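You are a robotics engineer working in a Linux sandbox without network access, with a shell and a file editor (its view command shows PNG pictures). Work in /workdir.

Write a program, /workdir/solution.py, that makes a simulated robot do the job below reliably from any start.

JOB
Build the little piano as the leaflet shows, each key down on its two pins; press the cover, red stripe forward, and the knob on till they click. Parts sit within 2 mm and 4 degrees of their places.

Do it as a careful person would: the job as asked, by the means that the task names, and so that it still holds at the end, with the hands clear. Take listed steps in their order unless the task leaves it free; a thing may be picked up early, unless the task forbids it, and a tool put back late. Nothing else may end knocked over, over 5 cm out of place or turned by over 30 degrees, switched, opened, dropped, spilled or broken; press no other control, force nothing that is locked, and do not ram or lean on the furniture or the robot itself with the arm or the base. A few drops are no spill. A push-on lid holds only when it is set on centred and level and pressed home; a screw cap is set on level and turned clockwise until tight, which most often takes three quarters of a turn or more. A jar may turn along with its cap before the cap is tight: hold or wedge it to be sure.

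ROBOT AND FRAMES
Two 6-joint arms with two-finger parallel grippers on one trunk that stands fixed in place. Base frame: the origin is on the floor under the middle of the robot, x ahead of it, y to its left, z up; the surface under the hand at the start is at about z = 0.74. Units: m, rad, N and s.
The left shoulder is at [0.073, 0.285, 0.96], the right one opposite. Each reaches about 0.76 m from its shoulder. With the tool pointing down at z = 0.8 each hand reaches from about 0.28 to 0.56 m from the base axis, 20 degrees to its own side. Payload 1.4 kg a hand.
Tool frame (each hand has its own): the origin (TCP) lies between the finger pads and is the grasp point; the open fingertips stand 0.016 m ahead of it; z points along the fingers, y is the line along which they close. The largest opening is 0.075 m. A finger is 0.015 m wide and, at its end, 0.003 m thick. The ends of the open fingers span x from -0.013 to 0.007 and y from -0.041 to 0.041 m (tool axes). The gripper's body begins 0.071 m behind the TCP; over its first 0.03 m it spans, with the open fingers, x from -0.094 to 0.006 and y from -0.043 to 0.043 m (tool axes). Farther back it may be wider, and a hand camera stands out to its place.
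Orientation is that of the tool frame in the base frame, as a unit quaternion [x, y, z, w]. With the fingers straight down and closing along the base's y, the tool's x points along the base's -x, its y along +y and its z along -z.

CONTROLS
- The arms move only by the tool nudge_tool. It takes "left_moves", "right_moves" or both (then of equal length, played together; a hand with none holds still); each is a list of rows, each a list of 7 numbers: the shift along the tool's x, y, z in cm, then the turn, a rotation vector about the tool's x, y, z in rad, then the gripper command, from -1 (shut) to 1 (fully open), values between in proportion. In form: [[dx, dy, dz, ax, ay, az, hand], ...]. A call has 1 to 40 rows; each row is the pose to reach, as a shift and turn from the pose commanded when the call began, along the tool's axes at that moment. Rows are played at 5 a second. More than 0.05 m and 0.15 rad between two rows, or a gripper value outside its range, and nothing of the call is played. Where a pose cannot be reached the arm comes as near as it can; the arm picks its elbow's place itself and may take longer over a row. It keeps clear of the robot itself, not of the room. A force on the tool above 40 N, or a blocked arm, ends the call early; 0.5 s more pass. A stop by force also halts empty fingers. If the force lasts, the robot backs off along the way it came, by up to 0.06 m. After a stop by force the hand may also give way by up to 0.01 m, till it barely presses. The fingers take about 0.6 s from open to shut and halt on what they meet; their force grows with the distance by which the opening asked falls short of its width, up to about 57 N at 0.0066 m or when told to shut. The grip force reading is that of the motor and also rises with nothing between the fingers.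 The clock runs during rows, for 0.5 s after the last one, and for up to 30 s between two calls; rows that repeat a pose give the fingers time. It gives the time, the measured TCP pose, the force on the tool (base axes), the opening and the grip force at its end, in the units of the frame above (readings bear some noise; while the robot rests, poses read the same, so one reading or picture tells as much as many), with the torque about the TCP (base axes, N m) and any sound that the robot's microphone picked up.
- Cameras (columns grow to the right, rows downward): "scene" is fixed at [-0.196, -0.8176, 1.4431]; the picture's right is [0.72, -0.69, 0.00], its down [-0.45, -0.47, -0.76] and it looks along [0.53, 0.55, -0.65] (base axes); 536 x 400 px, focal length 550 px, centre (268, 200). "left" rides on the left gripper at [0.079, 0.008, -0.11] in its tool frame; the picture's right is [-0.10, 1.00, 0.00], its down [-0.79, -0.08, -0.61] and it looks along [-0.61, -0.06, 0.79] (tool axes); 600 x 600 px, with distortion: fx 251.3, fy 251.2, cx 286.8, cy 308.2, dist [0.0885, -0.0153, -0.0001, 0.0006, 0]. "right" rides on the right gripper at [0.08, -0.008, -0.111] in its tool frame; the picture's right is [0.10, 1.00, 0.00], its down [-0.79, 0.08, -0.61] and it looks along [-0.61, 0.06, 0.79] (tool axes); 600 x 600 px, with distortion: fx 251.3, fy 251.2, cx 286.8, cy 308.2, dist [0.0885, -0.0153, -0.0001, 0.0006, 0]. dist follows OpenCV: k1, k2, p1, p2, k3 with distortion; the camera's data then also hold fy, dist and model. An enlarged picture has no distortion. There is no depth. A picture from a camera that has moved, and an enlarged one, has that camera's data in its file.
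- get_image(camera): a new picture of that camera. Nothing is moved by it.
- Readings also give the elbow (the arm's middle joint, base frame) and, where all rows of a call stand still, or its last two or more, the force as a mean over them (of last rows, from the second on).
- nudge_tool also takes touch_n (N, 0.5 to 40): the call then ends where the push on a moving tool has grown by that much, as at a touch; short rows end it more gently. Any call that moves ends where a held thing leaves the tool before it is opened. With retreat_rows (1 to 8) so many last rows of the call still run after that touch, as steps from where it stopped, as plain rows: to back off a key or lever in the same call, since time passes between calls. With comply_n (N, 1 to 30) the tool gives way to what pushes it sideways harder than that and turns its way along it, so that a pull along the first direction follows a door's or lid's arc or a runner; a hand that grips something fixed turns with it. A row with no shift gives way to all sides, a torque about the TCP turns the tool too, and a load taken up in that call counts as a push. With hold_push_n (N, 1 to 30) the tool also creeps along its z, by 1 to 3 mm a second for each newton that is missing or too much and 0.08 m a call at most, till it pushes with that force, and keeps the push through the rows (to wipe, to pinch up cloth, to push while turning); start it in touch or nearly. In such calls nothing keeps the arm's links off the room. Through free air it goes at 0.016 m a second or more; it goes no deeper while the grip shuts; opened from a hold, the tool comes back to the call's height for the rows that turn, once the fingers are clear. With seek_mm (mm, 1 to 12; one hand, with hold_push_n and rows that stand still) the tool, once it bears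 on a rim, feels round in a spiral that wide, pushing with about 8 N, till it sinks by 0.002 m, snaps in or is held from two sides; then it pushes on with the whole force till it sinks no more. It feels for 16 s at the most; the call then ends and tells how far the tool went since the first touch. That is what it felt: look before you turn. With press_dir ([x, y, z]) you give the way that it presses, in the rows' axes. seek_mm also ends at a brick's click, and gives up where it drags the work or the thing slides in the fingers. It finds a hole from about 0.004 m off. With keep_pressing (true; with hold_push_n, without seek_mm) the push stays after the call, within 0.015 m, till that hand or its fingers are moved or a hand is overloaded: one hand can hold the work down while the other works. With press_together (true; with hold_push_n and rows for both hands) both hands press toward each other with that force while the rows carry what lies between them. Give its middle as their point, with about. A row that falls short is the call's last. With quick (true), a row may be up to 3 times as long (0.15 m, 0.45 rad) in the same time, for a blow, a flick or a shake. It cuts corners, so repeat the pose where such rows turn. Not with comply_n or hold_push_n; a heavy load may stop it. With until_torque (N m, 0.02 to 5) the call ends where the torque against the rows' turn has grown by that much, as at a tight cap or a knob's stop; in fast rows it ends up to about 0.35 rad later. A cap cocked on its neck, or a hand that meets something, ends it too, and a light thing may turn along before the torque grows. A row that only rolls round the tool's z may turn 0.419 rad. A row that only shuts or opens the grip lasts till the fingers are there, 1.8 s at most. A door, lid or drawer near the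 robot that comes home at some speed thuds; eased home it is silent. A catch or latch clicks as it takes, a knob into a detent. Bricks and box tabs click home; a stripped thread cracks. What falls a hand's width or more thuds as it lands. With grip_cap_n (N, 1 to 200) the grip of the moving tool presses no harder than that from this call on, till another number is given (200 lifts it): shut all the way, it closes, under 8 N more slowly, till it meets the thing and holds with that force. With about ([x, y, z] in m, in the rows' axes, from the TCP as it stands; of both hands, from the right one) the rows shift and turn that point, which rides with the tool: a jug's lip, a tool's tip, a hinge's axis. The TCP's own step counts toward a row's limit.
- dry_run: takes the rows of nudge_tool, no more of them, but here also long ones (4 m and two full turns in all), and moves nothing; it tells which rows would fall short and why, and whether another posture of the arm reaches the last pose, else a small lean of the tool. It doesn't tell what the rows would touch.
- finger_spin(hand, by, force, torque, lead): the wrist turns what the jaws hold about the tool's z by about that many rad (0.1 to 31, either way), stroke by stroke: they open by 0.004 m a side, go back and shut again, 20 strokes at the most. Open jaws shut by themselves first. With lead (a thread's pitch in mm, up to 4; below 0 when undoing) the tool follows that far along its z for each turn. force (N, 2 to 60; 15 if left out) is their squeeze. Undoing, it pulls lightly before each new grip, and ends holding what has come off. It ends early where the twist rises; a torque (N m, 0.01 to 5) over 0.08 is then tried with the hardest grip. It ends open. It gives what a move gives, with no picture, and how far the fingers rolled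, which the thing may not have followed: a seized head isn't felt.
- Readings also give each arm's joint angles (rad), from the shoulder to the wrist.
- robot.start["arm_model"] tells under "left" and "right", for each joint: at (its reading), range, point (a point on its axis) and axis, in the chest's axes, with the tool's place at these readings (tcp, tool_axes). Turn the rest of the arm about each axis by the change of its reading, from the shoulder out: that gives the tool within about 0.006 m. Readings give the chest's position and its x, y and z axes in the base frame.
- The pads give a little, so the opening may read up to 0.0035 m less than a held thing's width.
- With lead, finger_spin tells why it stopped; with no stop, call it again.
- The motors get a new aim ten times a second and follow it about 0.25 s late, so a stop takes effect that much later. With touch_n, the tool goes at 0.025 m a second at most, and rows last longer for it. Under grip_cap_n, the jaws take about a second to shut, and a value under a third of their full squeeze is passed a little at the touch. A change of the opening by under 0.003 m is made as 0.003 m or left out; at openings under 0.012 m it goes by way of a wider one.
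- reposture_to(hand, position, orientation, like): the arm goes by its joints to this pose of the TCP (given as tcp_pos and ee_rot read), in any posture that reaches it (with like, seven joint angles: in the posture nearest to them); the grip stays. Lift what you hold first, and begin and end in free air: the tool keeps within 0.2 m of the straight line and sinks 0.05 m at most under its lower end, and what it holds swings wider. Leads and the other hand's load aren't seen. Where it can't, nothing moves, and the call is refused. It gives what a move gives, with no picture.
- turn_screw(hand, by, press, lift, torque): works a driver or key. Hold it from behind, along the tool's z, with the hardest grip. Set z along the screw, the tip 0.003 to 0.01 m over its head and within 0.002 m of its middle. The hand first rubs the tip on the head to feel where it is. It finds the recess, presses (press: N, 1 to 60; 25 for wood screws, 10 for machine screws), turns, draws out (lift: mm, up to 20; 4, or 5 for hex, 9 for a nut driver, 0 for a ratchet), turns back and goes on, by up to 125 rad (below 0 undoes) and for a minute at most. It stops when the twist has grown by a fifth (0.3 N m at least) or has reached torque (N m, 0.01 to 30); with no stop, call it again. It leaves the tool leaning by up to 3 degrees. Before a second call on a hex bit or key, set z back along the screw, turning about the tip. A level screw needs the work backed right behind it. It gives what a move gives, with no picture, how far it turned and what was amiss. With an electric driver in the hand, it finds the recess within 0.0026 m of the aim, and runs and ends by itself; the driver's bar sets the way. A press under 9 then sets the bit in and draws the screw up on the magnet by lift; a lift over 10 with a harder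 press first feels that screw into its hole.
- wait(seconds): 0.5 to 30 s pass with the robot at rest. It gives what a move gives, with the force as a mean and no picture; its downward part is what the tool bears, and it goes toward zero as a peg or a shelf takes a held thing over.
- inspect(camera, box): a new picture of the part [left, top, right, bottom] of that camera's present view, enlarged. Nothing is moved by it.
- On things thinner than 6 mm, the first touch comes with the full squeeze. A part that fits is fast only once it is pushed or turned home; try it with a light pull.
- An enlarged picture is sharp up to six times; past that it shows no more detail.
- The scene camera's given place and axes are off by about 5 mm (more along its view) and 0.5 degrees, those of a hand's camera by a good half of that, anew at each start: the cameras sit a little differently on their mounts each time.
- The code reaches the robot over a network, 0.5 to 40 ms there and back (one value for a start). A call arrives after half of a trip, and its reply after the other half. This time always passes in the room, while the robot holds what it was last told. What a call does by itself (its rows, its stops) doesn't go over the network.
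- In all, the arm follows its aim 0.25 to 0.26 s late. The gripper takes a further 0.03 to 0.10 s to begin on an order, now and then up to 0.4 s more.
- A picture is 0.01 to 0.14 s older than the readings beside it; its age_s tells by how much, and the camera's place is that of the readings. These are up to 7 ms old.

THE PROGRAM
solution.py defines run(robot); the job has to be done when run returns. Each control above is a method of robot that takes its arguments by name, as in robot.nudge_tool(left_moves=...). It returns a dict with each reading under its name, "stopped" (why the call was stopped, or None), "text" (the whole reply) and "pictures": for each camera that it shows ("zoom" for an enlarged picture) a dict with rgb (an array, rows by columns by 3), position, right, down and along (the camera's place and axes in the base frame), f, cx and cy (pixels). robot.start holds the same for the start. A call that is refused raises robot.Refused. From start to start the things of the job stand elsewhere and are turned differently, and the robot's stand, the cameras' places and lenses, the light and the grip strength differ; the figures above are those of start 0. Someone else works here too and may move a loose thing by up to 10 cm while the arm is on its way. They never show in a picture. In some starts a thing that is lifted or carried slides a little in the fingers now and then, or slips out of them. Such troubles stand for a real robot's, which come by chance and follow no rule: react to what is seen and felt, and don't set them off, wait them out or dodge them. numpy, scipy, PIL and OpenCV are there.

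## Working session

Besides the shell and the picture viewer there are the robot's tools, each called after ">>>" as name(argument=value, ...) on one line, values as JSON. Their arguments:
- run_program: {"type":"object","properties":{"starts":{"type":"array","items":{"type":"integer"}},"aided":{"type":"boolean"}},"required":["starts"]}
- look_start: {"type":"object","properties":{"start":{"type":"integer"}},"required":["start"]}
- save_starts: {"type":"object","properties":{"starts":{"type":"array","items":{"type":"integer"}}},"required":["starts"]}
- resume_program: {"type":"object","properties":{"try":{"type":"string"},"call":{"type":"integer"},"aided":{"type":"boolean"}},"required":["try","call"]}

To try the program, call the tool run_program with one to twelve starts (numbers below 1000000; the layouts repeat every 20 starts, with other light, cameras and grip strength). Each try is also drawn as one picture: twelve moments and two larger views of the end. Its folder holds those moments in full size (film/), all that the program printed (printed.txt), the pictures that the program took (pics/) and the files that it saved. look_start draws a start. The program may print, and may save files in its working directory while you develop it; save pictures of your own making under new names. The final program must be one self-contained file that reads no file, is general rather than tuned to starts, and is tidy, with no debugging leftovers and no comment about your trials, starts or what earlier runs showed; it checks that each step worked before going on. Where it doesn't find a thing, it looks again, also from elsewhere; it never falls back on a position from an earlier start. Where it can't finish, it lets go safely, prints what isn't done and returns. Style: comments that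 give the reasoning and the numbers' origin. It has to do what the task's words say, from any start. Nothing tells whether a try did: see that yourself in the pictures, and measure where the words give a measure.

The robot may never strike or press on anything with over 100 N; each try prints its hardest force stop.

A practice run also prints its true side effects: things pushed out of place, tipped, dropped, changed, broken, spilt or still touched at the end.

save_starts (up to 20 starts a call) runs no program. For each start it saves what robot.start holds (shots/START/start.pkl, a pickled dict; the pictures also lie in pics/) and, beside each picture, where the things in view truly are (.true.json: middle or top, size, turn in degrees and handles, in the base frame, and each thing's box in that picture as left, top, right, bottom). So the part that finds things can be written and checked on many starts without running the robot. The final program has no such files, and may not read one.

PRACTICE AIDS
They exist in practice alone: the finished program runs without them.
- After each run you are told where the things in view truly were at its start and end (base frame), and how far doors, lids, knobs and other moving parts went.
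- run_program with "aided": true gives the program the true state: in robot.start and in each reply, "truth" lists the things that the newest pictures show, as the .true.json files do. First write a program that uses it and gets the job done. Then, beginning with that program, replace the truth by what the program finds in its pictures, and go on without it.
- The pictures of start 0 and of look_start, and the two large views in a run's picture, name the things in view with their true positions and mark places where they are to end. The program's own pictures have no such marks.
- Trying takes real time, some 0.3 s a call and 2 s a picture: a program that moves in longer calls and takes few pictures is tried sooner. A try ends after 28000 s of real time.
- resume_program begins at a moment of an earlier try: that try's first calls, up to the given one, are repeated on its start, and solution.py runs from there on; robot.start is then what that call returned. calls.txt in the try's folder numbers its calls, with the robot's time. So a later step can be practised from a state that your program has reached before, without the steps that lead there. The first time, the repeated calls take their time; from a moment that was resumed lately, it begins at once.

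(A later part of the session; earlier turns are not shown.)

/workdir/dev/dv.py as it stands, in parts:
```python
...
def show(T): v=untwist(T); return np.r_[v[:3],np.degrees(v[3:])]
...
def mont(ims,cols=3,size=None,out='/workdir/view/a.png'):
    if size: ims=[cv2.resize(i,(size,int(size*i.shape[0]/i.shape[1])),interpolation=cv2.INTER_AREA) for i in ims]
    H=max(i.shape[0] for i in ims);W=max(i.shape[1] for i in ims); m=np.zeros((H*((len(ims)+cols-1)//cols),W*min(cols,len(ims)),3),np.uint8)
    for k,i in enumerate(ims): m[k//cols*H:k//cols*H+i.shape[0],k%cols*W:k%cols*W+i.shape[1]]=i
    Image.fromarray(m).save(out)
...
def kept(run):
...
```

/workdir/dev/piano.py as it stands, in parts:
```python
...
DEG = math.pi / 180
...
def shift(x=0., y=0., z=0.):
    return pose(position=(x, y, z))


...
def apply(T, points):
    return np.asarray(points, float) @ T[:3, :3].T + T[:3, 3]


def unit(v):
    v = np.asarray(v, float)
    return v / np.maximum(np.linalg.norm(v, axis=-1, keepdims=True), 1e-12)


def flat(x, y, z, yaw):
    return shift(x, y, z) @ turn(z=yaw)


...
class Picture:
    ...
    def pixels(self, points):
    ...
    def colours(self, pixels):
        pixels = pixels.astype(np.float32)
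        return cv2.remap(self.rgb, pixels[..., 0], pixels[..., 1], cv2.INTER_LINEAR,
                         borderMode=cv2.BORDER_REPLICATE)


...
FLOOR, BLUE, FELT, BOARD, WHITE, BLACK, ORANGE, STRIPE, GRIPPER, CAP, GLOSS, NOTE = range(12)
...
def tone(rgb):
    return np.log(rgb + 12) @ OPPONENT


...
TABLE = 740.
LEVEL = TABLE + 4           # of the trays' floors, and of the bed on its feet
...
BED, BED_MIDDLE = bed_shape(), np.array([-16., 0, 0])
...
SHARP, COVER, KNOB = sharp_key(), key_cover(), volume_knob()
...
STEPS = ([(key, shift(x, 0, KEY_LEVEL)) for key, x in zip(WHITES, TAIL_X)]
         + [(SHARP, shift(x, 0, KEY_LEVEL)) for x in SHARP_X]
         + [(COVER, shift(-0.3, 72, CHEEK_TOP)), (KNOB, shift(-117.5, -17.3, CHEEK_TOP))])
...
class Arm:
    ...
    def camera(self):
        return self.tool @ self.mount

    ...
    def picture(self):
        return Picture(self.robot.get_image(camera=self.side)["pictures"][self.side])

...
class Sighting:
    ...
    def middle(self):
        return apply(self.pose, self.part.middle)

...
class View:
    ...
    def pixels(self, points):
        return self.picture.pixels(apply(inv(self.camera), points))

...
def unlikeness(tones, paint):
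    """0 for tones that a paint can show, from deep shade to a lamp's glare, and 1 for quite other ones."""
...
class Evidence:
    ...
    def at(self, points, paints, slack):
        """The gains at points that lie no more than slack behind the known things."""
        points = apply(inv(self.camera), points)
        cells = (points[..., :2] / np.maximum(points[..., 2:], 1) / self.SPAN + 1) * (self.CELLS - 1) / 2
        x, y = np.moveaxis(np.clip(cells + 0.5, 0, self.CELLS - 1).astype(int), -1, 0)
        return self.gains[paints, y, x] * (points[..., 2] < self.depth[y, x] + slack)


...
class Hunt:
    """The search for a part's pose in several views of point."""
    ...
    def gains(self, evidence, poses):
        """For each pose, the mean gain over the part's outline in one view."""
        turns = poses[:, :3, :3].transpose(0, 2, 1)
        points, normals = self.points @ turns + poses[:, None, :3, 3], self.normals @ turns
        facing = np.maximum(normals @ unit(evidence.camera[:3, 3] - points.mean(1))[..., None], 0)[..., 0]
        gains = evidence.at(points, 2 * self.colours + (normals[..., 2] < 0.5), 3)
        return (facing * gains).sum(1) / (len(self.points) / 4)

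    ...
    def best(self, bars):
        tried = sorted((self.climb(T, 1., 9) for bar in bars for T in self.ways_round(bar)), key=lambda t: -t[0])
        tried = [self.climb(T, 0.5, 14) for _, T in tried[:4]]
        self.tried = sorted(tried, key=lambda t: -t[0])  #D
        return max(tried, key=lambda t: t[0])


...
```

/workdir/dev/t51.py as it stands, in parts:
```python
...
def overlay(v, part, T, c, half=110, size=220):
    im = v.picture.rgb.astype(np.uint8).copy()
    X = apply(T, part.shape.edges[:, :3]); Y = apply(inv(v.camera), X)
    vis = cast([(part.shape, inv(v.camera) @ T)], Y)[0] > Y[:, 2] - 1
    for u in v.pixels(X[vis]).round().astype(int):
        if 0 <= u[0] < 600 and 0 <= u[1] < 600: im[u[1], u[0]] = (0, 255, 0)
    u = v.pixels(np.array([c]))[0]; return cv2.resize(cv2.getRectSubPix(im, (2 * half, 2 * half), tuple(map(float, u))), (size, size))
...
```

```bash
cd /workdir; cat src/f_look.py; cat src/e_arm.py
```

```text
# ----------------------------------------------------------------------------------------
# Looking
# ----------------------------------------------------------------------------------------

WIDE, NARROW = (12, 8, 5, 3, 2), (5, 3, 2)      # search widths of a fit, in pixels
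GOOD, FAIR = 0.55, 0.4                          # true fits meet well over half of their edges
WHITE_BAR = Pattern(Shape(9.).add(box(-8, 8, -88, 77, 0, 16), WHITE), 3., 45, math.pi)
DARK_BAR = Shape(9.).add(box(-7, 7, -39, 77, 0, 24), BLACK)
PATTERNS = [(WHITE_BAR, WHITES), (Pattern(COVER.shape, 4., 60), [COVER]), (Pattern(KNOB.shape, 3., 1), [KNOB]),
            (Pattern(DARK_BAR, 3., 36, math.pi, look=tint), [SHARP]), (Pattern(DARK_BAR, 3., 36, math.pi), [SHARP])]


def reversed_pose(part, T):
    return T @ shift(*part.middle) @ turn(z=math.pi) @ shift(*-part.middle)


def covers(shape, T, point, margin):
    """Whether point lies over the outline of shape at T, grown by margin."""
    local = apply(inv(T), point)[..., :2]
    return ((local > shape.corners.min(0)[:2] - margin) & (local < shape.corners.max(0)[:2] + margin)).all(-1)


def hue(rgb):
    red_green, yellow_blue = rgb @ OPPONENT[:, 1:]
    return math.atan2(yellow_blue, red_green)


class Sighting:
    """A loose part that was seen. lead tells by how much it fitted better than the other way round."""

    def __init__(self, part, T, score):
        self.part, self.pose, self.score, self.lead, self.views = part, T, score, 1., 1
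        self.refused = -math.inf            # the hand's clearance from the robot's body in a pick that fell short
        self.rim, self.prised = 0., 0       # the contrast of a tray's rim under it; how often it was prised off that

    @property
    def middle(self):
        return apply(self.pose, self.part.middle)

    @property
    def outline(self):
        """Points all over the floor that it covers."""
        return apply(self.pose, self.part.outline)[:, :2]

    @property
    def ends(self):
        return apply(self.pose, self.part.middle + np.outer([-0.45, 0.45], self.part.long_axis * self.part.size))


class View:
    """What a hand camera shows from where it stands. Poses are in the base frame."""

    def __init__(self, arm):
        self.arm, self.camera, self.picture = arm, arm.camera, arm.picture()
        self.hand = [(shape, inv(arm.mount) @ P) for shape, P in gripper(arm.width)]

    def blockers(self, others):
        return self.hand + [(shape, inv(self.camera) @ P) for shape, P in others]

    def pixels(self, points):
        return self.picture.pixels(apply(inv(self.camera), points))

    def shows(self, points):
        local = apply(inv(self.camera), points)
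        return (self.picture.inside(self.pixels(points), 6) & (local[:, 2] > 25)
                & (cast(self.hand, local)[0] > local[:, 2]))

    def close_up(self, points, margin=14):
        """An enlarged picture of the part of the view that holds points."""
        pixels = np.clip(self.pixels(points), 0, 600)
        half = np.clip(np.ptp(pixels, axis=0).max() / 2 + margin, 50, 220)
        middle = np.clip((pixels.min(0) + pixels.max(0)) / 2, half, 600 - half)
        return self.arm.enlarged(np.r_[middle - half, middle + half])

    def fit(self, body, guess, spread, others=(), reaches=WIDE, starts=(np.eye(4),), pivot=(0, 0, 0), pictures=None):
        """The best of the fits that begin at guess moved by each of starts."""
        others, guess = self.blockers(others), inv(self.camera) @ guess
        best = None
        for start in starts:
            fit = Fit(pictures or [self.picture], body, guess, spread, others, reaches, pivot, guess @ start)
            if best is None or fit.score > best.score:
                best = fit
            if best.score > 0.85:
                break
        best.seen, best.pose = best.pose, self.camera @ best.pose
        return best

    def search(self, pattern, point, radius, count, least, others=()):
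        return [T for _, T in pattern.search(self.picture, self.camera, self.blockers(others),
                                             np.array([*point[:2], LEVEL]), radius, count, least)]

    def find_bed(self, body, point, radius, others=()):
        """The best fit of the bed, with what is on it, among the likely places near point."""
        starts = [shift(x) for x in (0, -10, 10)]
        places = self.search(Pattern(merged(body), 4., 48), point, radius, 2, 0.35, others)
        fits = [self.fit(body, T, [20, 20, 15, .08, .08, .1], others, (16, *WIDE), starts) for T in places]
        return max((fit for fit in fits if fit.score > GOOD), key=lambda fit: fit.score, default=None)

    def read_label(self, T):
        """The white keys that may lie along the bar found at T, by their label, with their poses."""
        x, y = np.meshgrid(np.arange(-24., 25), np.arange(-110., 111))
        strip = self.picture.colours(self.pixels(apply(T, np.dstack([x, y + WHITE_BAR.middle[1], KEY_HEIGHT + 0 * x]))))
        r = np.hypot(*np.ogrid[-11:12, -11:12])
        disc, around = r < 7.5, (r > 8.5) & (r < 11)
        response = cv2.filter2D(strip.min(2), -1, around / around.sum() - disc / disc.sum())
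        at = np.unravel_index(np.where((np.abs(y) > 40) & (np.abs(x) < 12), response, -999)[11:-11].argmax(),
                              (len(y) - 22, x.shape[1]))
        patch = strip[at[0]:at[0] + 23, at[1] - 11:at[1] + 12]
        colour = np.median(patch[disc & (r > 4.5)], axis=0) / (np.percentile(patch[r > 8.5], 80, axis=0) + 1)
        note = np.argmin([abs(wrap(hue(colour) - hue(c / COLOURS[WHITE]))) for c in COLOURS[NOTE:]])
        along = y[at[0] + 11, 0]
        label = T @ flat(x[0, at[1]], along + WHITE_BAR.middle[1], 0, math.pi * (along > 0))
        return [(key, label @ shift(-key.holes[1, 0], -LABEL_Y)) for key in WHITES[note::7]]

    def fit_lying(self, part, guess, others=(), slides=(0,), pictures=None, reaches=WIDE):
        """Fits a part that lies about flat. A sharp's edges tell little of its height and tilt."""
        height, tilt = (2, 0.012) if part is SHARP else (3, 0.025)
        spread = np.r_[8 + 12 * part.long_axis[:2], height, tilt, tilt, 1e-3 if part.round else 0.08]
        starts = [shift(*slide * part.long_axis) for slide in slides]
        fit = self.fit(part.body, guess, spread, others, reaches, starts, part.middle, pictures)
        return Sighting(part, fit.pose, fit.score)

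    def hole_darkness(self, picture, T, size=1.):
        """How much darker than all around it a face is at T (log of brightness).

        A key's hole, or one of size times its width, gives 0.15 or more, a plain face less than 0.05.
        """
        x, y = np.meshgrid(np.arange(-9, 9.1, 0.5), np.arange(-12, 12.1, 0.5))
        points = apply(inv(self.camera) @ T, size * np.dstack([x, y, 0 * x]))
        look = cv2.GaussianBlur(np.log(picture.colours(picture.pixels(points)).mean(2) + 12), (0, 0), 1.5)
        ring = [(round(7 * math.cos(a)), round(7 * math.sin(a))) for a in np.arange(8) * 45 * DEG]
        around = np.min([np.roll(look, step, (0, 1)) for step in ring], axis=0)
        return max(0., (around - look)[(np.abs(x) < 2.6) & (np.abs(y) < 4.1)].max())

    def rim_steps(self, part, T, reach):
        """The colour steps along a key at T, around its rear hole, up to reach to its left and right."""
        x, y = np.meshgrid(np.arange(part.width / 2 + 2.5, reach), REAR_PIN + np.arange(-12, 7, 0.5))
        steps = []
        for side in (-1, 1):
            points = apply(T, np.dstack([side * x, y, RIM + 0 * x]))
            look = tone(self.picture.colours(self.pixels(points)))
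            clear = cv2.erode(self.shows(points.reshape(-1, 3)).reshape(x.shape).astype(np.uint8), np.ones((9, 5)))
            steps.append(((look[6:] - look[:-6]) * clear[3:-3, :, None]).sum(1) / (clear[3:-3].sum(1)[:, None] + 1))
        return steps

    def rim_contrast(self, part, T):
        """How clearly one line runs in under a key's rear hole and out on its other side."""
        left, right = self.rim_steps(part, T, 30)
        return math.sqrt(max(0., *((left * np.roll(right, k, 0)).sum(1).max() for k in range(-4, 5))))

    def clutter(self, spot):
        """Points within 10 mm of spot that differ in colour from the floor. Shadows differ by less than 0.1."""
        low, high = spot.part.low - 10, spot.part.high + 10
        points = apply(spot.pose, [(x, y, 0) for x in np.arange(low[0], high[0], 3) for y in np.arange(low[1], high[1], 3)])
        held = [(Shape(9.).add(box(*np.c_[low + 6, high - 6].ravel()), WHITE), P) for _, P in self.arm.load]
        points = points[self.shows(points) & (cast(self.blockers(held), apply(inv(self.camera), points))[1] == 2 * FLOOR)]
        if not len(points):
            return []
        colours = tone(self.picture.colours(self.pixels(points)[None]))[0, :, 1:]
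        return list(points[np.linalg.norm(colours - np.median(colours, axis=0), axis=1) > 0.12, :2])

    def likely_slips(self, picture, T, pivot, most_swing):
        """Moves of a sharp at T that put its crosswise edges on steps in the picture; the best first.

        Its long edges are no guide, since those of the slots behind it look just like them.
        """
        T = inv(self.camera) @ T
        edges = SHARP_PROFILE[cast([(SHARP.shape, T)], apply(T, SHARP_PROFILE))[0] > apply(T, SHARP_PROFILE)[:, 2] - 1]
        look = cv2.GaussianBlur(np.log(picture.rgb.mean(2) + 12), (0, 0), 2 * picture.scale, sigmaY=0.5 * picture.scale)
        steps = np.tanh(np.abs(np.gradient(look, axis=0)) * picture.scale / 0.15)
        slides = np.stack(np.meshgrid(0, np.arange(-14, 14, 0.3), np.arange(-8, 8, 0.4)), -1).reshape(-1, 3)
        merits, moves = [], []
        for angle in np.arange(-most_swing, most_swing + 0.005, 0.01):
            swing = shift(*pivot) @ turn(x=angle) @ shift(*-pivot)
            pixels = picture.pixels(apply(T, apply(swing, edges) + slides[:, None])).astype(np.float32)
            merit = cv2.remap(steps, pixels[..., 0], pixels[..., 1], cv2.INTER_LINEAR).sum(1) - 0.03 * np.abs(slides[:, 2])
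            merits.append(merit.max())
            moves.append(shift(*slides[merit.argmax()]) @ swing)
        return [moves[i] for i in np.argsort(merits)[::-1] if merits[i] == max(merits[max(0, i - 2):i + 3])]

    def examine(self, part, guess, others, slides):
        """Fits a part in a close-up. A sharp is tried both ways round; its hole shows its rear."""
        pictures = [self.close_up(apply(guess, part.shape.corners))]
        ways = [guess, reversed_pose(part, guess)] if part is SHARP else [guess]
        tried = [self.fit_lying(part, T, others, slides, pictures, (8, 6, 4, 3, 2)) for T in ways]
        seen = tried[0]
        if part is SHARP:
            merits = [self.hole_darkness(pictures[0], way.pose @ shift(0, REAR_PIN, KEY_HEIGHT)) + 0.3 * way.score
                      for way in tried]
            seen = tried[np.argmax(merits)]
            seen.lead = np.ptp(merits)
        keep('examine', self, pictures, part.name, guess, seen.pose, [seen.score, seen.lead])  #D
        return seen

    def loose_parts(self, point, radius, wanted, others):
        """Sightings of the wanted parts that lie wholly in view within radius of point."""
        found, failed = [], []
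        for pattern, parts in PATTERNS:
            if not any(part in wanted for part in parts):
                continue
            for T in self.search(pattern, point, radius, 9 if parts[0] in (SHARP, WHITES[0]) else 3, 0.45, others):
                middle = apply(T, pattern.middle)
                if (any(covers(seen.part.shape, seen.pose, middle, 2) for seen in found)
                        or any(np.linalg.norm(middle - place) < 8 for place in failed)):
                    continue
                if parts is WHITES:
                    tried = [self.fit_lying(key, P, others) for key, P in self.read_label(T)]
                elif parts[0] is COVER:
                    tried = [self.fit_lying(COVER, P @ shift(y=dy), others, (0, -12, 12))       # seen aslant, it seems shifted
                             for P in (T, reversed_pose(COVER, T)) for dy in (0, -15, 15)]
                elif parts[0] is KNOB:
                    tried = [self.examine(KNOB, T, others, (0,))]
                elif self.shows(Sighting(SHARP, T, 0).ends).all():
                    tried = [self.examine(SHARP, T, others, (0, -10, 10))]
                else:
                    continue
                seen = max(tried, key=lambda seen: seen.score)
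                if seen.score > GOOD and self.shows(seen.ends).all():
                    if not any(covers(other.part.shape, other.pose, seen.middle, 2) for other in found):
                        found.append(seen)
                elif parts[0] is SHARP:
                    failed.append(middle)
        return found


# ----------------------------------------------------------------------------------------
# The arms
# ----------------------------------------------------------------------------------------

# Link lengths and joint ranges as robot.start["arm_model"] gives them. Both arms are counted
# alike here: joint 1 is the bearing of the arm's plane, joint 6 is 0 with the camera inward.
SHOULDER_OUT, UPPER_ARM, FOREARM, ELBOW_OUT, WRIST = 20., 264., 245., 60.1, 74.
HAND = (43.8, 0., 166.3)
LOW = np.array([-2.5, -1.53, 0.04, -1.53, -1.53, -2.05])
HIGH = np.array([2.5, 2.05, 3.05, 1.53, 1.53, 2.05])
FORE = math.hypot(FOREARM, ELBOW_OUT)
# The hand cameras' design places in the tool frame.
MOUNT = {"left": twist([80.05, 7.8, -111.5, -28.45 * DEG, -31.38 * DEG, 91.75 * DEG]),
         "right": twist([80.05, -7.8, -111.5, -30.58 * DEG, -27.75 * DEG, 81.07 * DEG])}
FULL_OPENING = 75.
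CLEAR_HEIGHT = LEVEL + 100      # for the TCP: a held part then passes 15 mm over the finished piano
# How far each joint's command can move before the joint follows (rad), from its lag in slow moves.
DEAD_BAND = np.array([8, 24, 12, 12, 11, 11]) * 1e-3
SIDEWAYS = np.array([1, 0, 0, 0, -1, 1])        # joints that a lift does not move; so signed, they cancel
# The robot keeps these outmost points of a hand off its platform and its shoulder's column.
# Points and limits were fitted to the answers of dry_run, and hold within about 15 mm.
HAND_HULL = np.array([(x, side * y, z) for x, y, z in ((-108, 52, -56), (-16, 74, -89), (103, 0, -119), (0, 35, 5))
                      for side in (-1, 1)])
PLATFORM_FRONT, PLATFORM_TOP, COLUMN_RADIUS, COLUMN_TOP = 150., 870., 43., 1046.


class Slipped(Exception):
    """The held part has left the fingers."""


class Arm:
    def __init__(self, robot, side):
        self.robot, self.side = robot, side
        start, model = robot.start, robot.start["arm_model"][side]
        chest = 1000 * np.array(start["chest position"])
        self.base = chest + 1000 * np.array([*model["point"][0][:2], model["point"][1][2]])
        self.offsets = np.zeros(6)          # true joint angles less the motors' readings
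        self.mount = MOUNT[side].copy()
        self.sag = np.zeros(6)              # what the commands need beyond the dead bands
        self.grip = 1.
        self.part = self.grasp = None       # what it holds, and the tool's pose in that part's frame
        self.gripped = 0.                   # the opening at which it took hold
        self.clicks, self.halted = 0, False
        self.note(start)
        self.command = self.read.copy()

    # -- kinematics

    def forward(self, q):
        return (shift(*self.base) @ turn(z=q[0]) @ shift(SHOULDER_OUT) @ turn(y=q[1])
                @ shift(z=UPPER_ARM) @ turn(y=q[2]) @ shift(-ELBOW_OUT, 0, FOREARM) @ turn(y=q[3])
                @ shift(z=WRIST) @ turn(x=-q[4]) @ turn(z=q[5]) @ shift(*HAND))

    def solve(self, T):
        """Joint angles (elbow up) for a tool pose, and the shoulder's distance from joint 4."""
        x, z = T[:3, 0], T[:3, 2]
        wrist = T[:3, 3] - HAND[0] * x - HAND[2] * z - self.base
        q1 = math.atan2(wrist[1], wrist[0])
        c, s = math.cos(q1), math.sin(q1)
        lean = math.atan2(c * z[0] + s * z[1], z[2]) % (2 * math.pi)
        out = math.hypot(wrist[0], wrist[1]) - WRIST * math.sin(lean) - SHOULDER_OUT
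        up = wrist[2] - WRIST * math.cos(lean)
        span = math.hypot(out, up)
        L = min(max(span, 20.), UPPER_ARM + FORE - 1e-3)
        q2 = math.atan2(out, up) - math.acos((UPPER_ARM ** 2 + L * L - FORE ** 2) / (2 * UPPER_ARM * L))
        q3 = (math.acos((L * L - UPPER_ARM ** 2 - FORE ** 2) / (2 * UPPER_ARM * FORE))
              + math.atan2(ELBOW_OUT, FOREARM))
        q5 = math.asin(min(1., max(-1., c * z[1] - s * z[0])))
        u = (c * math.cos(lean), s * math.cos(lean), -math.sin(lean))
        y = T[:3, 1]
        q6 = math.atan2(-(y[0] * u[0] + y[1] * u[1] + y[2] * u[2]), x[0] * u[0] + x[1] * u[1] + x[2] * u[2])
        return np.array([q1, q2, q3, lean - q2 - q3, q5, q6]), span

    def joints(self, T):
        """The motor angles that truly bring the tool to T."""
        return self.solve(T)[0] - self.offsets

    def clearance(self, T):
        """The gap between the hand at T and the robot's own body."""
        x, y, z = apply(T, HAND_HULL).T
        column = np.maximum(np.hypot(x - self.base[0], y - self.base[1]) - COLUMN_RADIUS, z - COLUMN_TOP)
        return min(column.min(), np.maximum(x - PLATFORM_FRONT, z - PLATFORM_TOP).min())

    def margin(self, T):
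        """How much room the arm has to spare at T: 1 is plenty, below 0 is out of reach."""
        q, span = self.solve(T)
        q = q - self.offsets
        return min((510 - span) / 45, (min((q - LOW).min(), (HIGH - q).min()) - 0.06) / 0.2, (self.clearance(T) + 20) / 45)

    def viewpoint(self, point, distance, roll=0., slant=0., least_lean=0.):
        """A pose within reach that has point in the middle of the picture's free half.

        The tool leans outward as little as it can; roll turns the picture and slant looks from
        one side. None if there is no such pose.
        """
        bearing = math.atan2(point[1] - self.base[1], point[0] - self.base[0])
        sight = self.mount[:3, 3] + distance * unit([-0.25, 0, 1])
        for lean in np.arange(least_lean, 1., 0.07):
            T = (flat(*point, bearing) @ turn(y=math.pi - lean) @ turn(x=slant) @ turn(z=roll)
                 @ shift(*-sight))
            if self.margin(T) > 0.3:
                return T
        return None

    # -- readings

    def note(self, reply):
        side = self.side
        self.read = pose(Rotation.from_quat(reply[side + "_ee_rot"]).as_matrix(),
                         1000 * np.array(reply[side + "_tcp_pos"]))
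        self.q = self.solve(self.read)[0]
        self.width = 1000 * reply[side + "_grip_width"]
        self.reply = reply
        return reply

    @property
    def tool(self):
        return self.forward(self.q + self.offsets)

    @property
    def camera(self):
        return self.tool @ self.mount

    @property
    def load(self):
        return [(self.part.shape, self.tool @ inv(self.grasp))] if self.part else []

    def picture(self):
        return Picture(self.robot.get_image(camera=self.side)["pictures"][self.side])

    def enlarged(self, box):
        reply = self.robot.inspect(camera=self.side, box=[int(v) for v in box])
        return Picture(reply["pictures"]["zoom"])

    # -- moves

    def play(self, path, **options):
        """Runs through a list of motor angles; steps too long for one row are divided."""
        poses, q0 = [self.command], self.solve(self.command)[0]
        for q in np.clip(path, LOW, HIGH):
            step = untwist(inv(poses[-1]) @ self.forward(q))
            rows = math.ceil(max(np.linalg.norm(step[:3]) / 44, np.linalg.norm(step[3:]) / 0.135, 0.5))
            poses += [self.forward(q0 + (q - q0) * (i + 1) / rows) for i in range(rows)]
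            q0 = q
        for i in range(1, len(poses), 40):
            rows = [[*map(float, untwist(inv(self.command) @ T) * [.1, .1, .1, 1, 1, 1]), self.grip]
                    for T in poses[i:i + 40]]
            reply = self.note(self.robot.nudge_tool(**{self.side + "_moves": rows}, **options))
            self.command = poses[i:i + 40][-1]
            if 'short' in reply['text'] or reply['stopped'] or reply.get('heard'): log('PLAY', self.side, reply['stopped'], reply.get('heard'), self.width, [l[-90:] for l in reply['text'].split('\n') if 'short' in l])  #D
            self.clicks += "snap" in str(reply.get("heard")) or "click" in str(reply.get("heard"))
            self.halted = bool(reply["stopped"]) or "out of reach" in reply["text"]
            if self.halted or "hold_push_n" in options:
                self.resume()
            if self.part and self.width < self.gripped - 4:
                raise Slipped
            if self.halted:
                break

    def move(self, T, step=40.):
        """Goes to T by the joints, but never below the straight line; step is a row's length."""
        q0, q1 = self.solve(self.command)[0], self.joints(T)
        A, B = self.forward(q0), self.forward(q1)
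        rows = math.ceil(max(1.1 * np.linalg.norm(B[:3, 3] - A[:3, 3]) / step,
                             np.abs(q1 - q0).max() / 0.11, 1))
        path = []
        for t in np.arange(1, rows + 1) / rows:
            P = self.forward(q0 + t * (q1 - q0))
            P[2, 3] = max(P[2, 3], A[2, 3] + t * (B[2, 3] - A[2, 3]))
            path.append(self.solve(P)[0])
        self.play(path + [q1])

    def land(self, T, rise=14.):
        """Comes down onto T from a little above it.

        The joints stick and slip, so that small corrections fail. Arriving slowly, each joint
        from the same side every time, brings the tool within about a millimetre, and what is
        left over is learnt for the next landing.
        """
        q = self.joints(T)
        up = self.joints(shift(z=rise) @ T) - q
        side = np.where(SIDEWAYS, SIDEWAYS, np.sign(up))
        way = side * np.maximum(np.abs(up), 0.014)
        end = q + self.sag - side * DEAD_BAND
        path = [end + way + 2 * side * DEAD_BAND] * 3
        path += [end + way * np.where(SIDEWAYS, max(0, 1.5 * t - 0.5), t) for t in np.linspace(1, 0, 13)]
        self.play(path + [end])
        if not self.halted:
            self.sag = np.clip(self.sag + 0.6 * (q - self.q), -0.03, 0.03)

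    def settle(self, T, points, tolerance, tries=5):
        """Lands on T until the readings put the tool's points within tolerance (sideways, in height)."""
        for _ in range(tries):
            self.land(T)
            errors = apply(self.tool, points) - apply(T, points)
            log('   land', errors.ravel(), self.sag * 1e3, round(self.solve(T)[1]))  #D
            near = np.linalg.norm(errors[:, :2], axis=1).max() < tolerance[0] and abs(errors[:, 2].mean()) < tolerance[1]
            if near or self.halted:
                break

    def glide(self, T, step=2.):
        """Goes straight on to T; each joint that has to move is led by its dead band."""
        q, start = self.joints(T), self.tool
        moving = np.abs(q - self.q) > 0.003
        held, lead = self.solve(self.command)[0], self.sag + np.sign(q - self.q) * DEAD_BAND
        way = untwist(inv(start) @ T)
        rows = math.ceil(max(2, np.linalg.norm(way[:3]) / step, np.linalg.norm(way[3:]) / 0.025))
        path = [np.where(moving, self.joints(blend(start, T, i / rows)) + lead, held) for i in range(rows + 1)]
        self.play(path + path[-1:])

    def jaws(self, opening):
        self.grip = float(np.clip(2 * opening / FULL_OPENING - 1, -1, 1))
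        self.play([self.solve(self.command)[0]] * 4)

    def take(self, part, grasp):
        """Shuts the fingers on a part; False if there is nothing between them."""
        self.jaws(0)
        self.part, self.grasp, self.gripped = part if self.width > 6 else None, grasp, self.width
        return self.part is not None

    def press(self, force, **options):
        """Pushes straight down with force for four seconds."""
        down = [float(v) for v in -self.tool[2, :3]]
        self.play([self.solve(self.command)[0]] * 20, hold_push_n=force, press_dir=down, **options)

    def resume(self):
        """Makes the command known again after a stop or a press has changed it."""
        reply = self.robot.reposture_to(
            hand=self.side, position=[float(v) for v in self.read[:3, 3] / 1000],
            orientation=[float(v) for v in Rotation.from_matrix(self.read[:3, :3]).as_quat()],
            like=[float(v) for v in self.reply[self.side + "_joint angles"]])
        self.command = self.read.copy()
        self.note(reply)


def downward(x, y, z, heading=0., pitch=0.):
    """A tool pose with the fingers down and the camera behind them, seen along heading.

    Pitch leans the fingers away from the camera's side.
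    """
    return flat(x, y, z, heading) @ turn(y=math.pi) @ turn(y=-pitch)
```

```bash
cd /workdir/dev; cat dv.py | head -60; cat fd.py; cat > t60.py <<'EOF'
from t51 import *
K = kept('056')
print([ (i,k[0]) for i,k in enumerate(K) if k[0] != 'hunt'][:40], len(K))
EOF
python3 t60.py
```

```text
from piano import *
import pickle,glob,json,time,sys
from PIL import Image
np.set_printoptions(precision=2,suppress=True,linewidth=200)
def show(T): v=untwist(T); return np.r_[v[:3],np.degrees(v[3:])]
def rect(p,T,xr,yr,res=0.2,grid=10,gamma=1):
    X,Y=np.meshgrid(np.arange(xr[0],xr[1],res),np.arange(yr[1],yr[0],-res))
    uv=p.pixels(apply(T,np.stack([X,Y,X*0],-1))).astype(np.float32)
    im=np.clip(cv2.remap(p.rgb,uv[...,0],uv[...,1],cv2.INTER_CUBIC),0,255); im=(255*(im/255.)**gamma).astype(np.uint8)
    if grid:
        for x in np.arange(np.ceil(xr[0]/grid),xr[1]/grid)*grid:
            u=int(round((x-xr[0])/res)); im[::4,u:u+1]=(255,255,255); cv2.putText(im,'%g'%x,(u-10,10),0,0.36,(255,255,0),1)
        for y in np.arange(np.ceil(yr[0]/grid),yr[1]/grid)*grid:
            v=int(round((yr[1]-y)/res)); im[v:v+1,::4]=(255,255,255); cv2.putText(im,'%g'%y,(0,v+3),0,0.36,(255,255,0),1)
    return im
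def mont(ims,cols=3,size=None,out='/workdir/view/a.png'):
    if size: ims=[cv2.resize(i,(size,int(size*i.shape[0]/i.shape[1])),interpolation=cv2.INTER_AREA) for i in ims]
    H=max(i.shape[0] for i in ims);W=max(i.shape[1] for i in ims); m=np.zeros((H*((len(ims)+cols-1)//cols),W*min(cols,len(ims)),3),np.uint8)
    for k,i in enumerate(ims): m[k//cols*H:k//cols*H+i.shape[0],k%cols*W:k%cols*W+i.shape[1]]=i
    Image.fromarray(m).save(out)
def logs(pat='/workdir/runs/01[56]_*'):
    for d in sorted(glob.glob(pat)):
        start,log,tr=pickle.load(open(d+'/log.pkl','rb')); yield d.split('/')[-1],type('R',(),dict(start=start)),log,tr
def loadpic(path):
    p=json.load(open(path[:-4]+'.json')); p['rgb']=np.array(Image.open(path).convert('RGB')); P=Picture(p)
    U,_,V=np.linalg.svd(np.array([p['right'],p['down'],p['along']]).T); P.T=pose(U@V,np.array(p['position'])*1000); return P
def draw(p,m,scale=1,gamma=1):
    im=cv2.resize((255*(p.rgb/255)**gamma).astype(np.uint8),None,fx=scale,fy=scale,interpolation=cv2.INTER_CUBIC)
    if not m.expected: return im
    off=np.full(len(m.at),9.); off[m.found]=m.offsets
    for u,o in zip((m.at+.5)*scale-.5,off):
        cv2.circle(im,(int(u[0]*16),int(u[1]*16)),18,(0,255,0) if abs(o)<1 else (255,255,0) if o<9 else (255,0,255),-1,cv2.LINE_AA,4)
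    return im
def truth_pose(t,origin=(0,0,0)):
    return flat(t['centre'][0]*1000,t['centre'][1]*1000,t['foot_top_z'][0]*1000,np.radians(t['yaw']))@shift(*origin)
from scipy.spatial import cKDTree
def edges_of(body):
    return np.vstack([np.hstack([apply(P,s.edges[:,:3]),s.edges[:,9:],np.abs(s.edges[:,3:6]@P[:3,:3].T)]) for s,P in body])
def ba(build,P,free,obs,reaches,sig=3.,verbose=True):
    """obs: dict(items=[(pic,arg)],pose,guess,spread,pivot,others(arg,T)). build(P,arg)->body"""
    P0=dict(P); P=dict(P)
    for reach in reaches:
        cache={}
        def get(arg):
            if arg not in cache:
                b=build(P,arg); E=edges_of(b); D=[]
                for k in free:
                    E2=edges_of(build({**P,k:P[k]+1e-3},arg)); d,j=cKDTree(E2).query(E); D.append(np.where(d[:,None]<0.02,(E2[j]-E)[:,:4]/1e-3,0))
                cache[arg]=b,np.stack(D,-1) if D else np.zeros((len(E),4,0))
            return cache[arg]
        data=[]
        for o in obs:
            c=shift(*o.get('pivot',(0,0,0))); A=[];B=[];r=[]; o['ms']=[]
            for p,arg in o['items']:
                b,D=get(arg); m=EdgeMatch(p,[(s,inv(c)@T) for s,T in b],o['pose']@c,o['others'](arg,o['pose']) if 'others' in o else [],reach); o['ms'].append(m)
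                A.append(m.rows); r.append(m.offsets); B.append(np.einsum('ni,nik->nk',m.rows[:,:3],D[m.index,:3])+np.linalg.norm(m.rows[:,:3],axis=1)[:,None]*D[m.index,3])
            pr=np.diag(1/np.array(o['spread'],float)**2)
            data.append([np.vstack(A),np.vstack(B),np.concatenate(r),pr,pr@untwist(inv(o['pose']@c)@o['guess']@c),np.zeros(6),c])
        dq=np.zeros(len(free))
        for scale in np.geomspace(reach,max(0.5,reach/5),5):
from dv import *
import collections
def samples(runs=('048','049','050')):
    for run in runs:
        G=collections.OrderedDict()
        for tag,v,P,*a in kept(run):
            if tag=='fallen': G.setdefault(a[0],[]).append((v,a))
        for k,g in G.items():
            _,name,point,t,bed,n,loose=g[-1][1]
            piano=[(BED,np.eye(4))]+[(p.shape,s) for p,s in STEPS[:n-1]]
            yield run,k,PARTS[name],point,t,[v for v,_ in g],[(s,bed@P) for s,P in piano],[(PARTS[n].shape,T) for n,T in loose]
def crop(v,c,half=130,size=260):
    u=v.pixels(np.array([c]))[0]; return cv2.resize(cv2.getRectSubPix(v.picture.rgb.astype(np.uint8),(2*half,2*half),tuple(map(float,u))),(size,size))
if __name__=='__main__':
    ims=[]
    for run,k,part,point,t,views,piano,loose in samples():
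        if (run,k) in (('048',2),('049',0),('049',2),('049',7),('050',4)):
            ims+=[crop(v,np.array(t['centre'])*1e3,110,250) for v in views]+[np.zeros((250,250,3),np.uint8)]*(4-len(views))
    mont(ims,4)Traceback (most recent call last):
  File "/workdir/dev/t60.py", line 3, in <module>
    print([ (i,k[0]) for i,k in enumerate(K) if k[0] != 'hunt'][:40], len(K))
                                                                      ~~~^^^
TypeError: object of type 'generator' has no len()
```

```bash
cd /workdir/dev; cat > t60.py <<'EOF'
from t51 import *
import collections
def hunts(run):
    G = collections.OrderedDict()
    for tag, v, P, *a in kept(run):
        if tag == 'hunt': G.setdefault(a[2].tobytes(), []).append((v, a))
    for g in G.values():
        name, point, T, bed, n, loose = g[0][1]
        piano=[(BED,np.eye(4))]+[(p.shape,s) for p,s in STEPS[:n-1]]
        yield PARTS[name], point, T, [v for v, _ in g], [(s, bed @ P) for s, P in piano] + [(PARTS[n].shape, T) for n, T in loose]
if __name__ == '__main__':
    H = list(hunts('056')); print([(i, h[1].round(), apply(h[2], h[0].middle).round()) for i, h in enumerate(H)][:14])
    ims = []
    for i in (10, 11):
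        part, point, T, views, known = H[i]
        ims += [overlay(v, part, T, np.array([360, 140, 750]), 130, 300) for v in views][:4]
    mont(ims, 4)
EOF
python3 t60.py
```

```text
[(0, array([ 410., -207.]), array([ 415., -159.,  746.])), (1, array([ 415., -159.,  746.]), array([ 416., -159.,  746.])), (2, array([ 423., -188.]), array([ 416., -159.,  747.])), (3, array([ 416., -189.]), array([ 415., -159.,  746.])), (4, array([ 415., -189.]), array([ 416., -159.,  746.])), (5, array([ 408., -188.]), array([ 415., -159.,  746.])), (6, array([ 430., -185.]), array([ 416., -159.,  746.])), (7, array([ 437., -181.]), array([ 417., -159.,  746.])), (8, array([ 432., -185.]), array([ 418., -160.,  747.])), (9, array([ 439., -182.]), array([ 427., -170.,  747.])), (10, array([353., 165.]), array([367., 114., 754.])), (11, array([367., 114., 754.]), array([380., 115., 753.])), (12, array([385., 144.]), array([377., 114., 753.])), (13, array([385., 143.]), array([379., 114., 753.]))]
```

View /workdir/view/a.png

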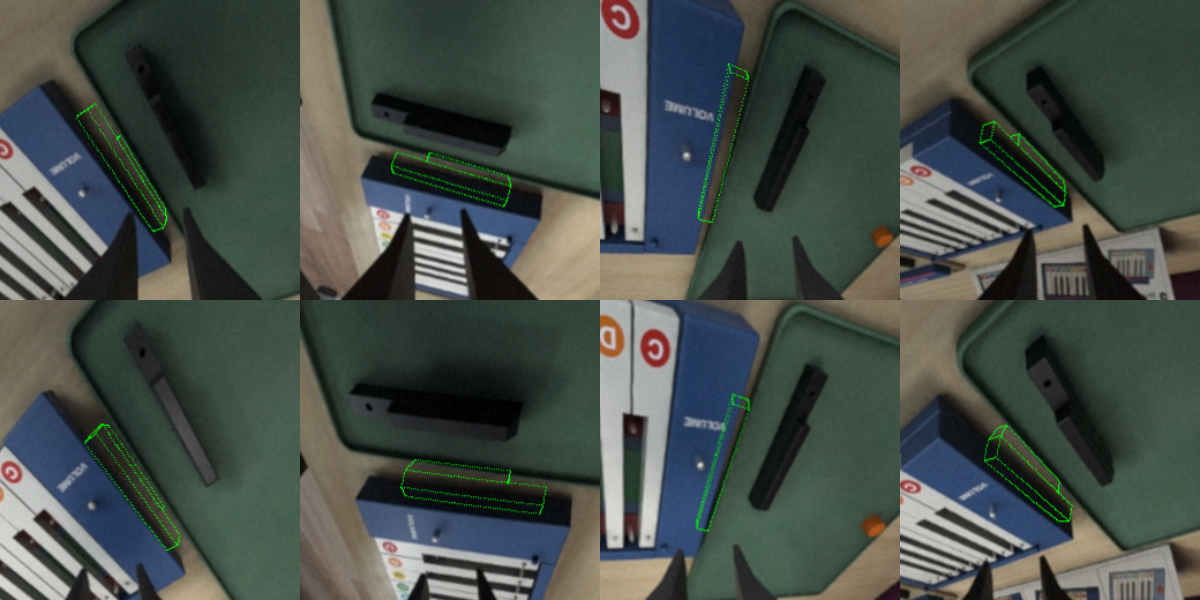

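```bash
cd /workdir/dev; sed -n 1,35p ../src/b_pic.py; grep -n "def tone" -A12 ../src/*.py | head -40; grep -n "COLOURS =" -A8 ../src/*.py; cat > t61.py <<'EOF'
from t60 import *
H = list(hunts('056')); ims = []
part, point, T, views, known = H[10]
h = Hunt(part, views, known, point)
G = flat(353, 165, LEVEL, 91 * DEG) @ shift(-part.middle[0], -part.middle[1])
print(h.best([G])[0], [round(t[0], 2) for t in h.tried], show(h.tried[0][1]))
for e in h.evidence[:4]:
    g = np.maximum(e.gains[2 * BLACK], e.gains[2 * BLACK + 1])
    ims.append(np.clip(127 + 127 * np.dstack([g] * 3), 0, 255).astype(np.uint8))
mont(ims, 4, 300)
EOF
python3 t61.py
```

```text
# ----------------------------------------------------------------------------------------
# Pictures
# ----------------------------------------------------------------------------------------

class Picture:
    """One picture with its lens. Points are given in the camera's frame."""

    def __init__(self, data):
        self.rgb = np.ascontiguousarray(data["rgb"][..., :3]).astype(np.float32)
        self.size = np.array(self.rgb.shape[1::-1])
        self.focal = np.array([data["f"], data.get("fy", data["f"])])
        self.centre = np.array([data["cx"], data["cy"]]) - 0.5    # pixels count from their middles
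        self.dist = data.get("dist")
        self.scale = max(1., data["f"] / 251)       # its enlargement

    def pixels(self, points):
        depth = np.maximum(points[..., 2], 1e-3)
        x, y = np.clip(points[..., 0] / depth, -2, 2), np.clip(points[..., 1] / depth, -2, 2)
        if self.dist is not None:
            k1, k2, p1, p2, k3 = self.dist
            r2 = np.minimum(x * x + y * y, 4)
            k = 1 + r2 * (k1 + r2 * (k2 + r2 * k3))
            x, y = (x * k + 2 * p1 * x * y + p2 * (r2 + 2 * x * x),
                    y * k + p1 * (r2 + 2 * y * y) + 2 * p2 * x * y)
        return np.stack([x, y], -1) * self.focal + self.centre

    def inside(self, pixels, margin):
        return ((pixels > margin) & (pixels < self.size - 1 - margin)).all(-1)

    def colours(self, pixels):
        pixels = pixels.astype(np.float32)
        return cv2.remap(self.rgb, pixels[..., 0], pixels[..., 1], cv2.INTER_LINEAR,
                         borderMode=cv2.BORDER_REPLICATE)


../src/c_fit.py:18:def tone(rgb):
../src/c_fit.py-19-    return np.log(rgb + 12) @ OPPONENT
../src/c_fit.py-20-
../src/c_fit.py-21-
../src/c_fit.py-22-def tint(rgb):
../src/c_fit.py-23-    """The colour differences alone, in which a lamp's white reflection does not show."""
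../src/c_fit.py-24-    return rgb @ (OPPONENT * [0, 0.025, 0.025])
../src/c_fit.py-25-
../src/c_fit.py-26-
../src/c_fit.py-27-def box(x0, x1, y0, y1, z0, z1):
../src/c_fit.py-28-    return np.array([(x, y, z) for x in (x0, x1) for y in (y0, y1) for z in (z0, z1)], float)
../src/c_fit.py-29-
../src/c_fit.py-30-
../src/c_fit.py:7:COLOURS = np.array([
../src/c_fit.py-8-    (0, 0, 0), (52, 78, 125), (140, 42, 46), (52, 115, 62), (215, 213, 205), (36, 34, 33),
../src/c_fit.py-9-    (205, 105, 45), (200, 62, 62), (40, 40, 40), (40, 38, 36), (40, 38, 36),
../src/c_fit.py-10-    (175, 72, 70), (198, 127, 82), (214, 190, 75), (88, 143, 92), (82, 156, 168), (74, 93, 166),
../src/c_fit.py-11-    (126, 78, 161)], float)
../src/c_fit.py-12-FLOOR, BLUE, FELT, BOARD, WHITE, BLACK, ORANGE, STRIPE, GRIPPER, CAP, GLOSS, NOTE = range(12)
../src/c_fit.py-13-SIDE_SHADE = 0.6            # upright faces get about this share of the light
../src/c_fit.py-14-# Brightness and two colour differences; brightness counts half, since shadows change it too.
../src/c_fit.py-15-OPPONENT = np.array([[0.29, 0.29, 0.29], [0.71, -0.71, 0], [0.41, 0.41, -0.82]]).T
0.004856618299801921 [np.float64(0.0), np.float64(-0.0), np.float64(-0.01), np.float64(-0.01)] [370.9  164.78 741.07  -5.03  10.26  88.45]
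```

View /workdir/view/a.png

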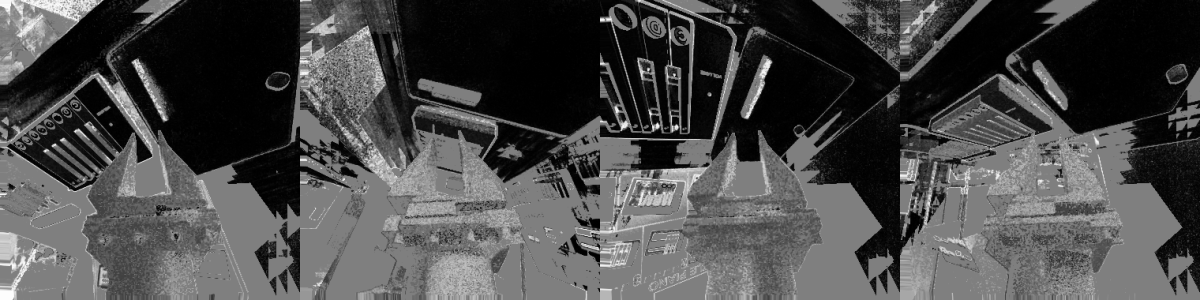

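```bash
cd /workdir/dev; cat > t61.py <<'EOF'
from t60 import *
H = list(hunts('056')); ims = []
part, point, T, views, known = H[10]
h = Hunt(part, views, known, point); print(LEVEL, TABLE, len(views), part.middle)
G = flat(353, 165, LEVEL, 91 * DEG) @ shift(-part.middle[0], -part.middle[1])
print([h.gains(e, G[None]) for e in h.evidence], [h.gains(e, T[None]) for e in h.evidence])
ims = [overlay(v, part, G, np.array([353, 160, 750]), 80, 240) for v in views]
print([(k[0] is SHARP.shape, k[1][:3, 3].round()) for k in known[-8:]])
mont(ims, 5)
EOF
python3 t61.py
```

```text
744.0 740.0 5 [ 0.  18.9 13.8]
[array([0.02]), array([-0.25]), array([0.01]), array([-0.13]), array([-0.23])] [array([0.56]), array([-0.1]), array([0.13]), array([0.09]), array([0.56])]
[(False, array([ 381., -101.,  758.])), (False, array([ 381., -119.,  758.])), (False, array([439., 365., 739.])), (False, array([ 567., -358.,  742.])), (True, array([ 432., -361.,  744.])), (True, array([ 433., -406.,  744.])), (True, array([ 431., -269.,  741.])), (True, array([ 431., -314.,  743.]))]
```

View /workdir/view/a.png

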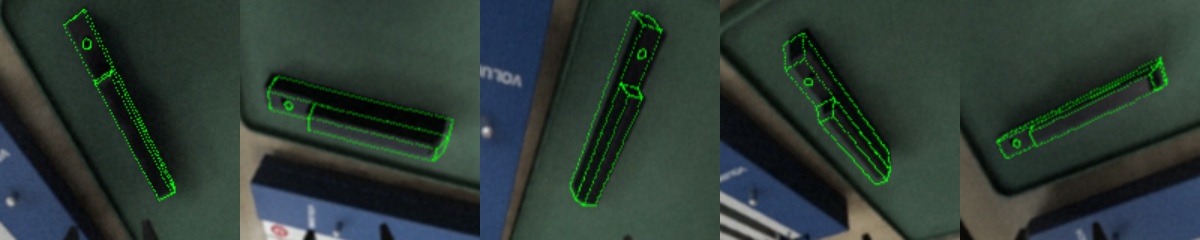

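```bash
cd /workdir/dev; cat > t61.py <<'EOF'
from t60 import *
H = list(hunts('056')); ims = []
part, point, T, views, known = H[10]
h = Hunt(part, views, known, point)
G = flat(353, 165, LEVEL, 91 * DEG) @ shift(-part.middle[0], -part.middle[1])
P = apply(G, h.points); N = h.normals @ G[:3, :3].T
print(np.bincount(h.colours))
for v, e in zip(views, h.evidence):
    facing = N @ unit(e.camera[:3, 3] - P.mean(0))
    paints = 2 * h.colours + (N[:, 2] < 0.5)
    g = e.at(P, paints, 3); rgb = v.picture.colours(v.pixels(P)[None])[0]
    fl = v.picture.colours(v.pixels(apply(G, [(x, y, 0) for x in (-40, 40) for y in range(-30, 70, 10)]))[None])[0]
    print('floor', np.median(fl, 0), tone(np.median(fl, 0)))
    for p in np.unique(paints):
        m = (paints == p) & (facing > 0.1)
        if m.sum() > 20: print('  ', p, m.sum(), np.median(rgb[m], 0), tone(np.median(rgb[m], 0)), 'gain', g[m].mean().round(2), 'unl', unlikeness(tone(rgb[m]), p).mean().round(2))
EOF
python3 t61.py
```

```text
[  0   0   0   0   0   2   0   0   0 384 726]
floor [37.28 47.89 41.34] [ 3.47 -0.14  0.02]
   18 120 [15.58 15.93 16.55] [ 2.9  -0.01 -0.02] gain 0.01 unl 0.65
   19 132 [ 8.82 12.05 10.61] [ 2.71 -0.1  -0.01] gain -0.02 unl 0.82
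   20 38 [20.78 23.97 23.04] [ 3.08 -0.07 -0.02] gain 0.14 unl 0.55
   21 264 [ 9.64 14.86 12.16] [ 2.77 -0.15 -0.  ] gain -0.07 unl 0.84
floor [32.38 43.75 37.61] [ 3.4  -0.16  0.  ]
   18 120 [50.14 56.75 57.2 ] [ 3.65 -0.07 -0.05] gain -0.49 unl 0.96
   19 132 [6.29 8.98 7.81] [ 2.59 -0.1  -0.01] gain -0.18 unl 0.84
   20 38 [46.37 49.79 53.35] [ 3.59 -0.04 -0.07] gain -0.26 unl 0.97
   21 264 [4.5  6.83 5.49] [ 2.49 -0.09  0.01] gain -0.12 unl 0.86
floor [49.24 57.09 46.97] [ 3.6  -0.09  0.08]
   18 120 [19.36 20.69 21.15] [ 3.03 -0.03 -0.03] gain 0.32 unl 0.63
   19 132 [12.64 17.36 16.57] [ 2.88 -0.12 -0.05] gain 0.02 unl 0.95
   20 38 [12.9  12.71 14.03] [ 2.81  0.01 -0.04] gain 0.57 unl 0.52
   21 264 [16.32 23.38 19.41] [ 3.   -0.16  0.01] gain -0.39 unl 0.99
floor [48.07 62.12 51.75] [ 3.64 -0.15  0.04]
   18 120 [46.81 59.55 51.13] [ 3.62 -0.14  0.02] gain -0.42 unl 0.69
   19 132 [20.59 21.1  21.55] [ 3.04 -0.01 -0.02] gain 0.08 unl 0.52
   20 38 [32.6  34.72 33.05] [ 3.32 -0.03  0.01] gain -0.2 unl 0.62
   21 264 [ 8.44 12.59  9.73] [ 2.7  -0.13  0.03] gain 0.01 unl 0.83
floor [42.03 52.31 45.7 ] [ 3.54 -0.12  0.02]
   18 120 [36.36 39.74 39.87] [ 3.41 -0.05 -0.03] gain -0.3 unl 0.68
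   19 132 [17.16 20.2  19.3 ] [ 2.98 -0.07 -0.02] gain -0.13 unl 0.74
   20 38 [35.   39.88 41.01] [ 3.41 -0.07 -0.06] gain -0.33 unl 0.92
   21 264 [12.23 18.14 14.63] [ 2.86 -0.16  0.01] gain -0.25 unl 0.98
```

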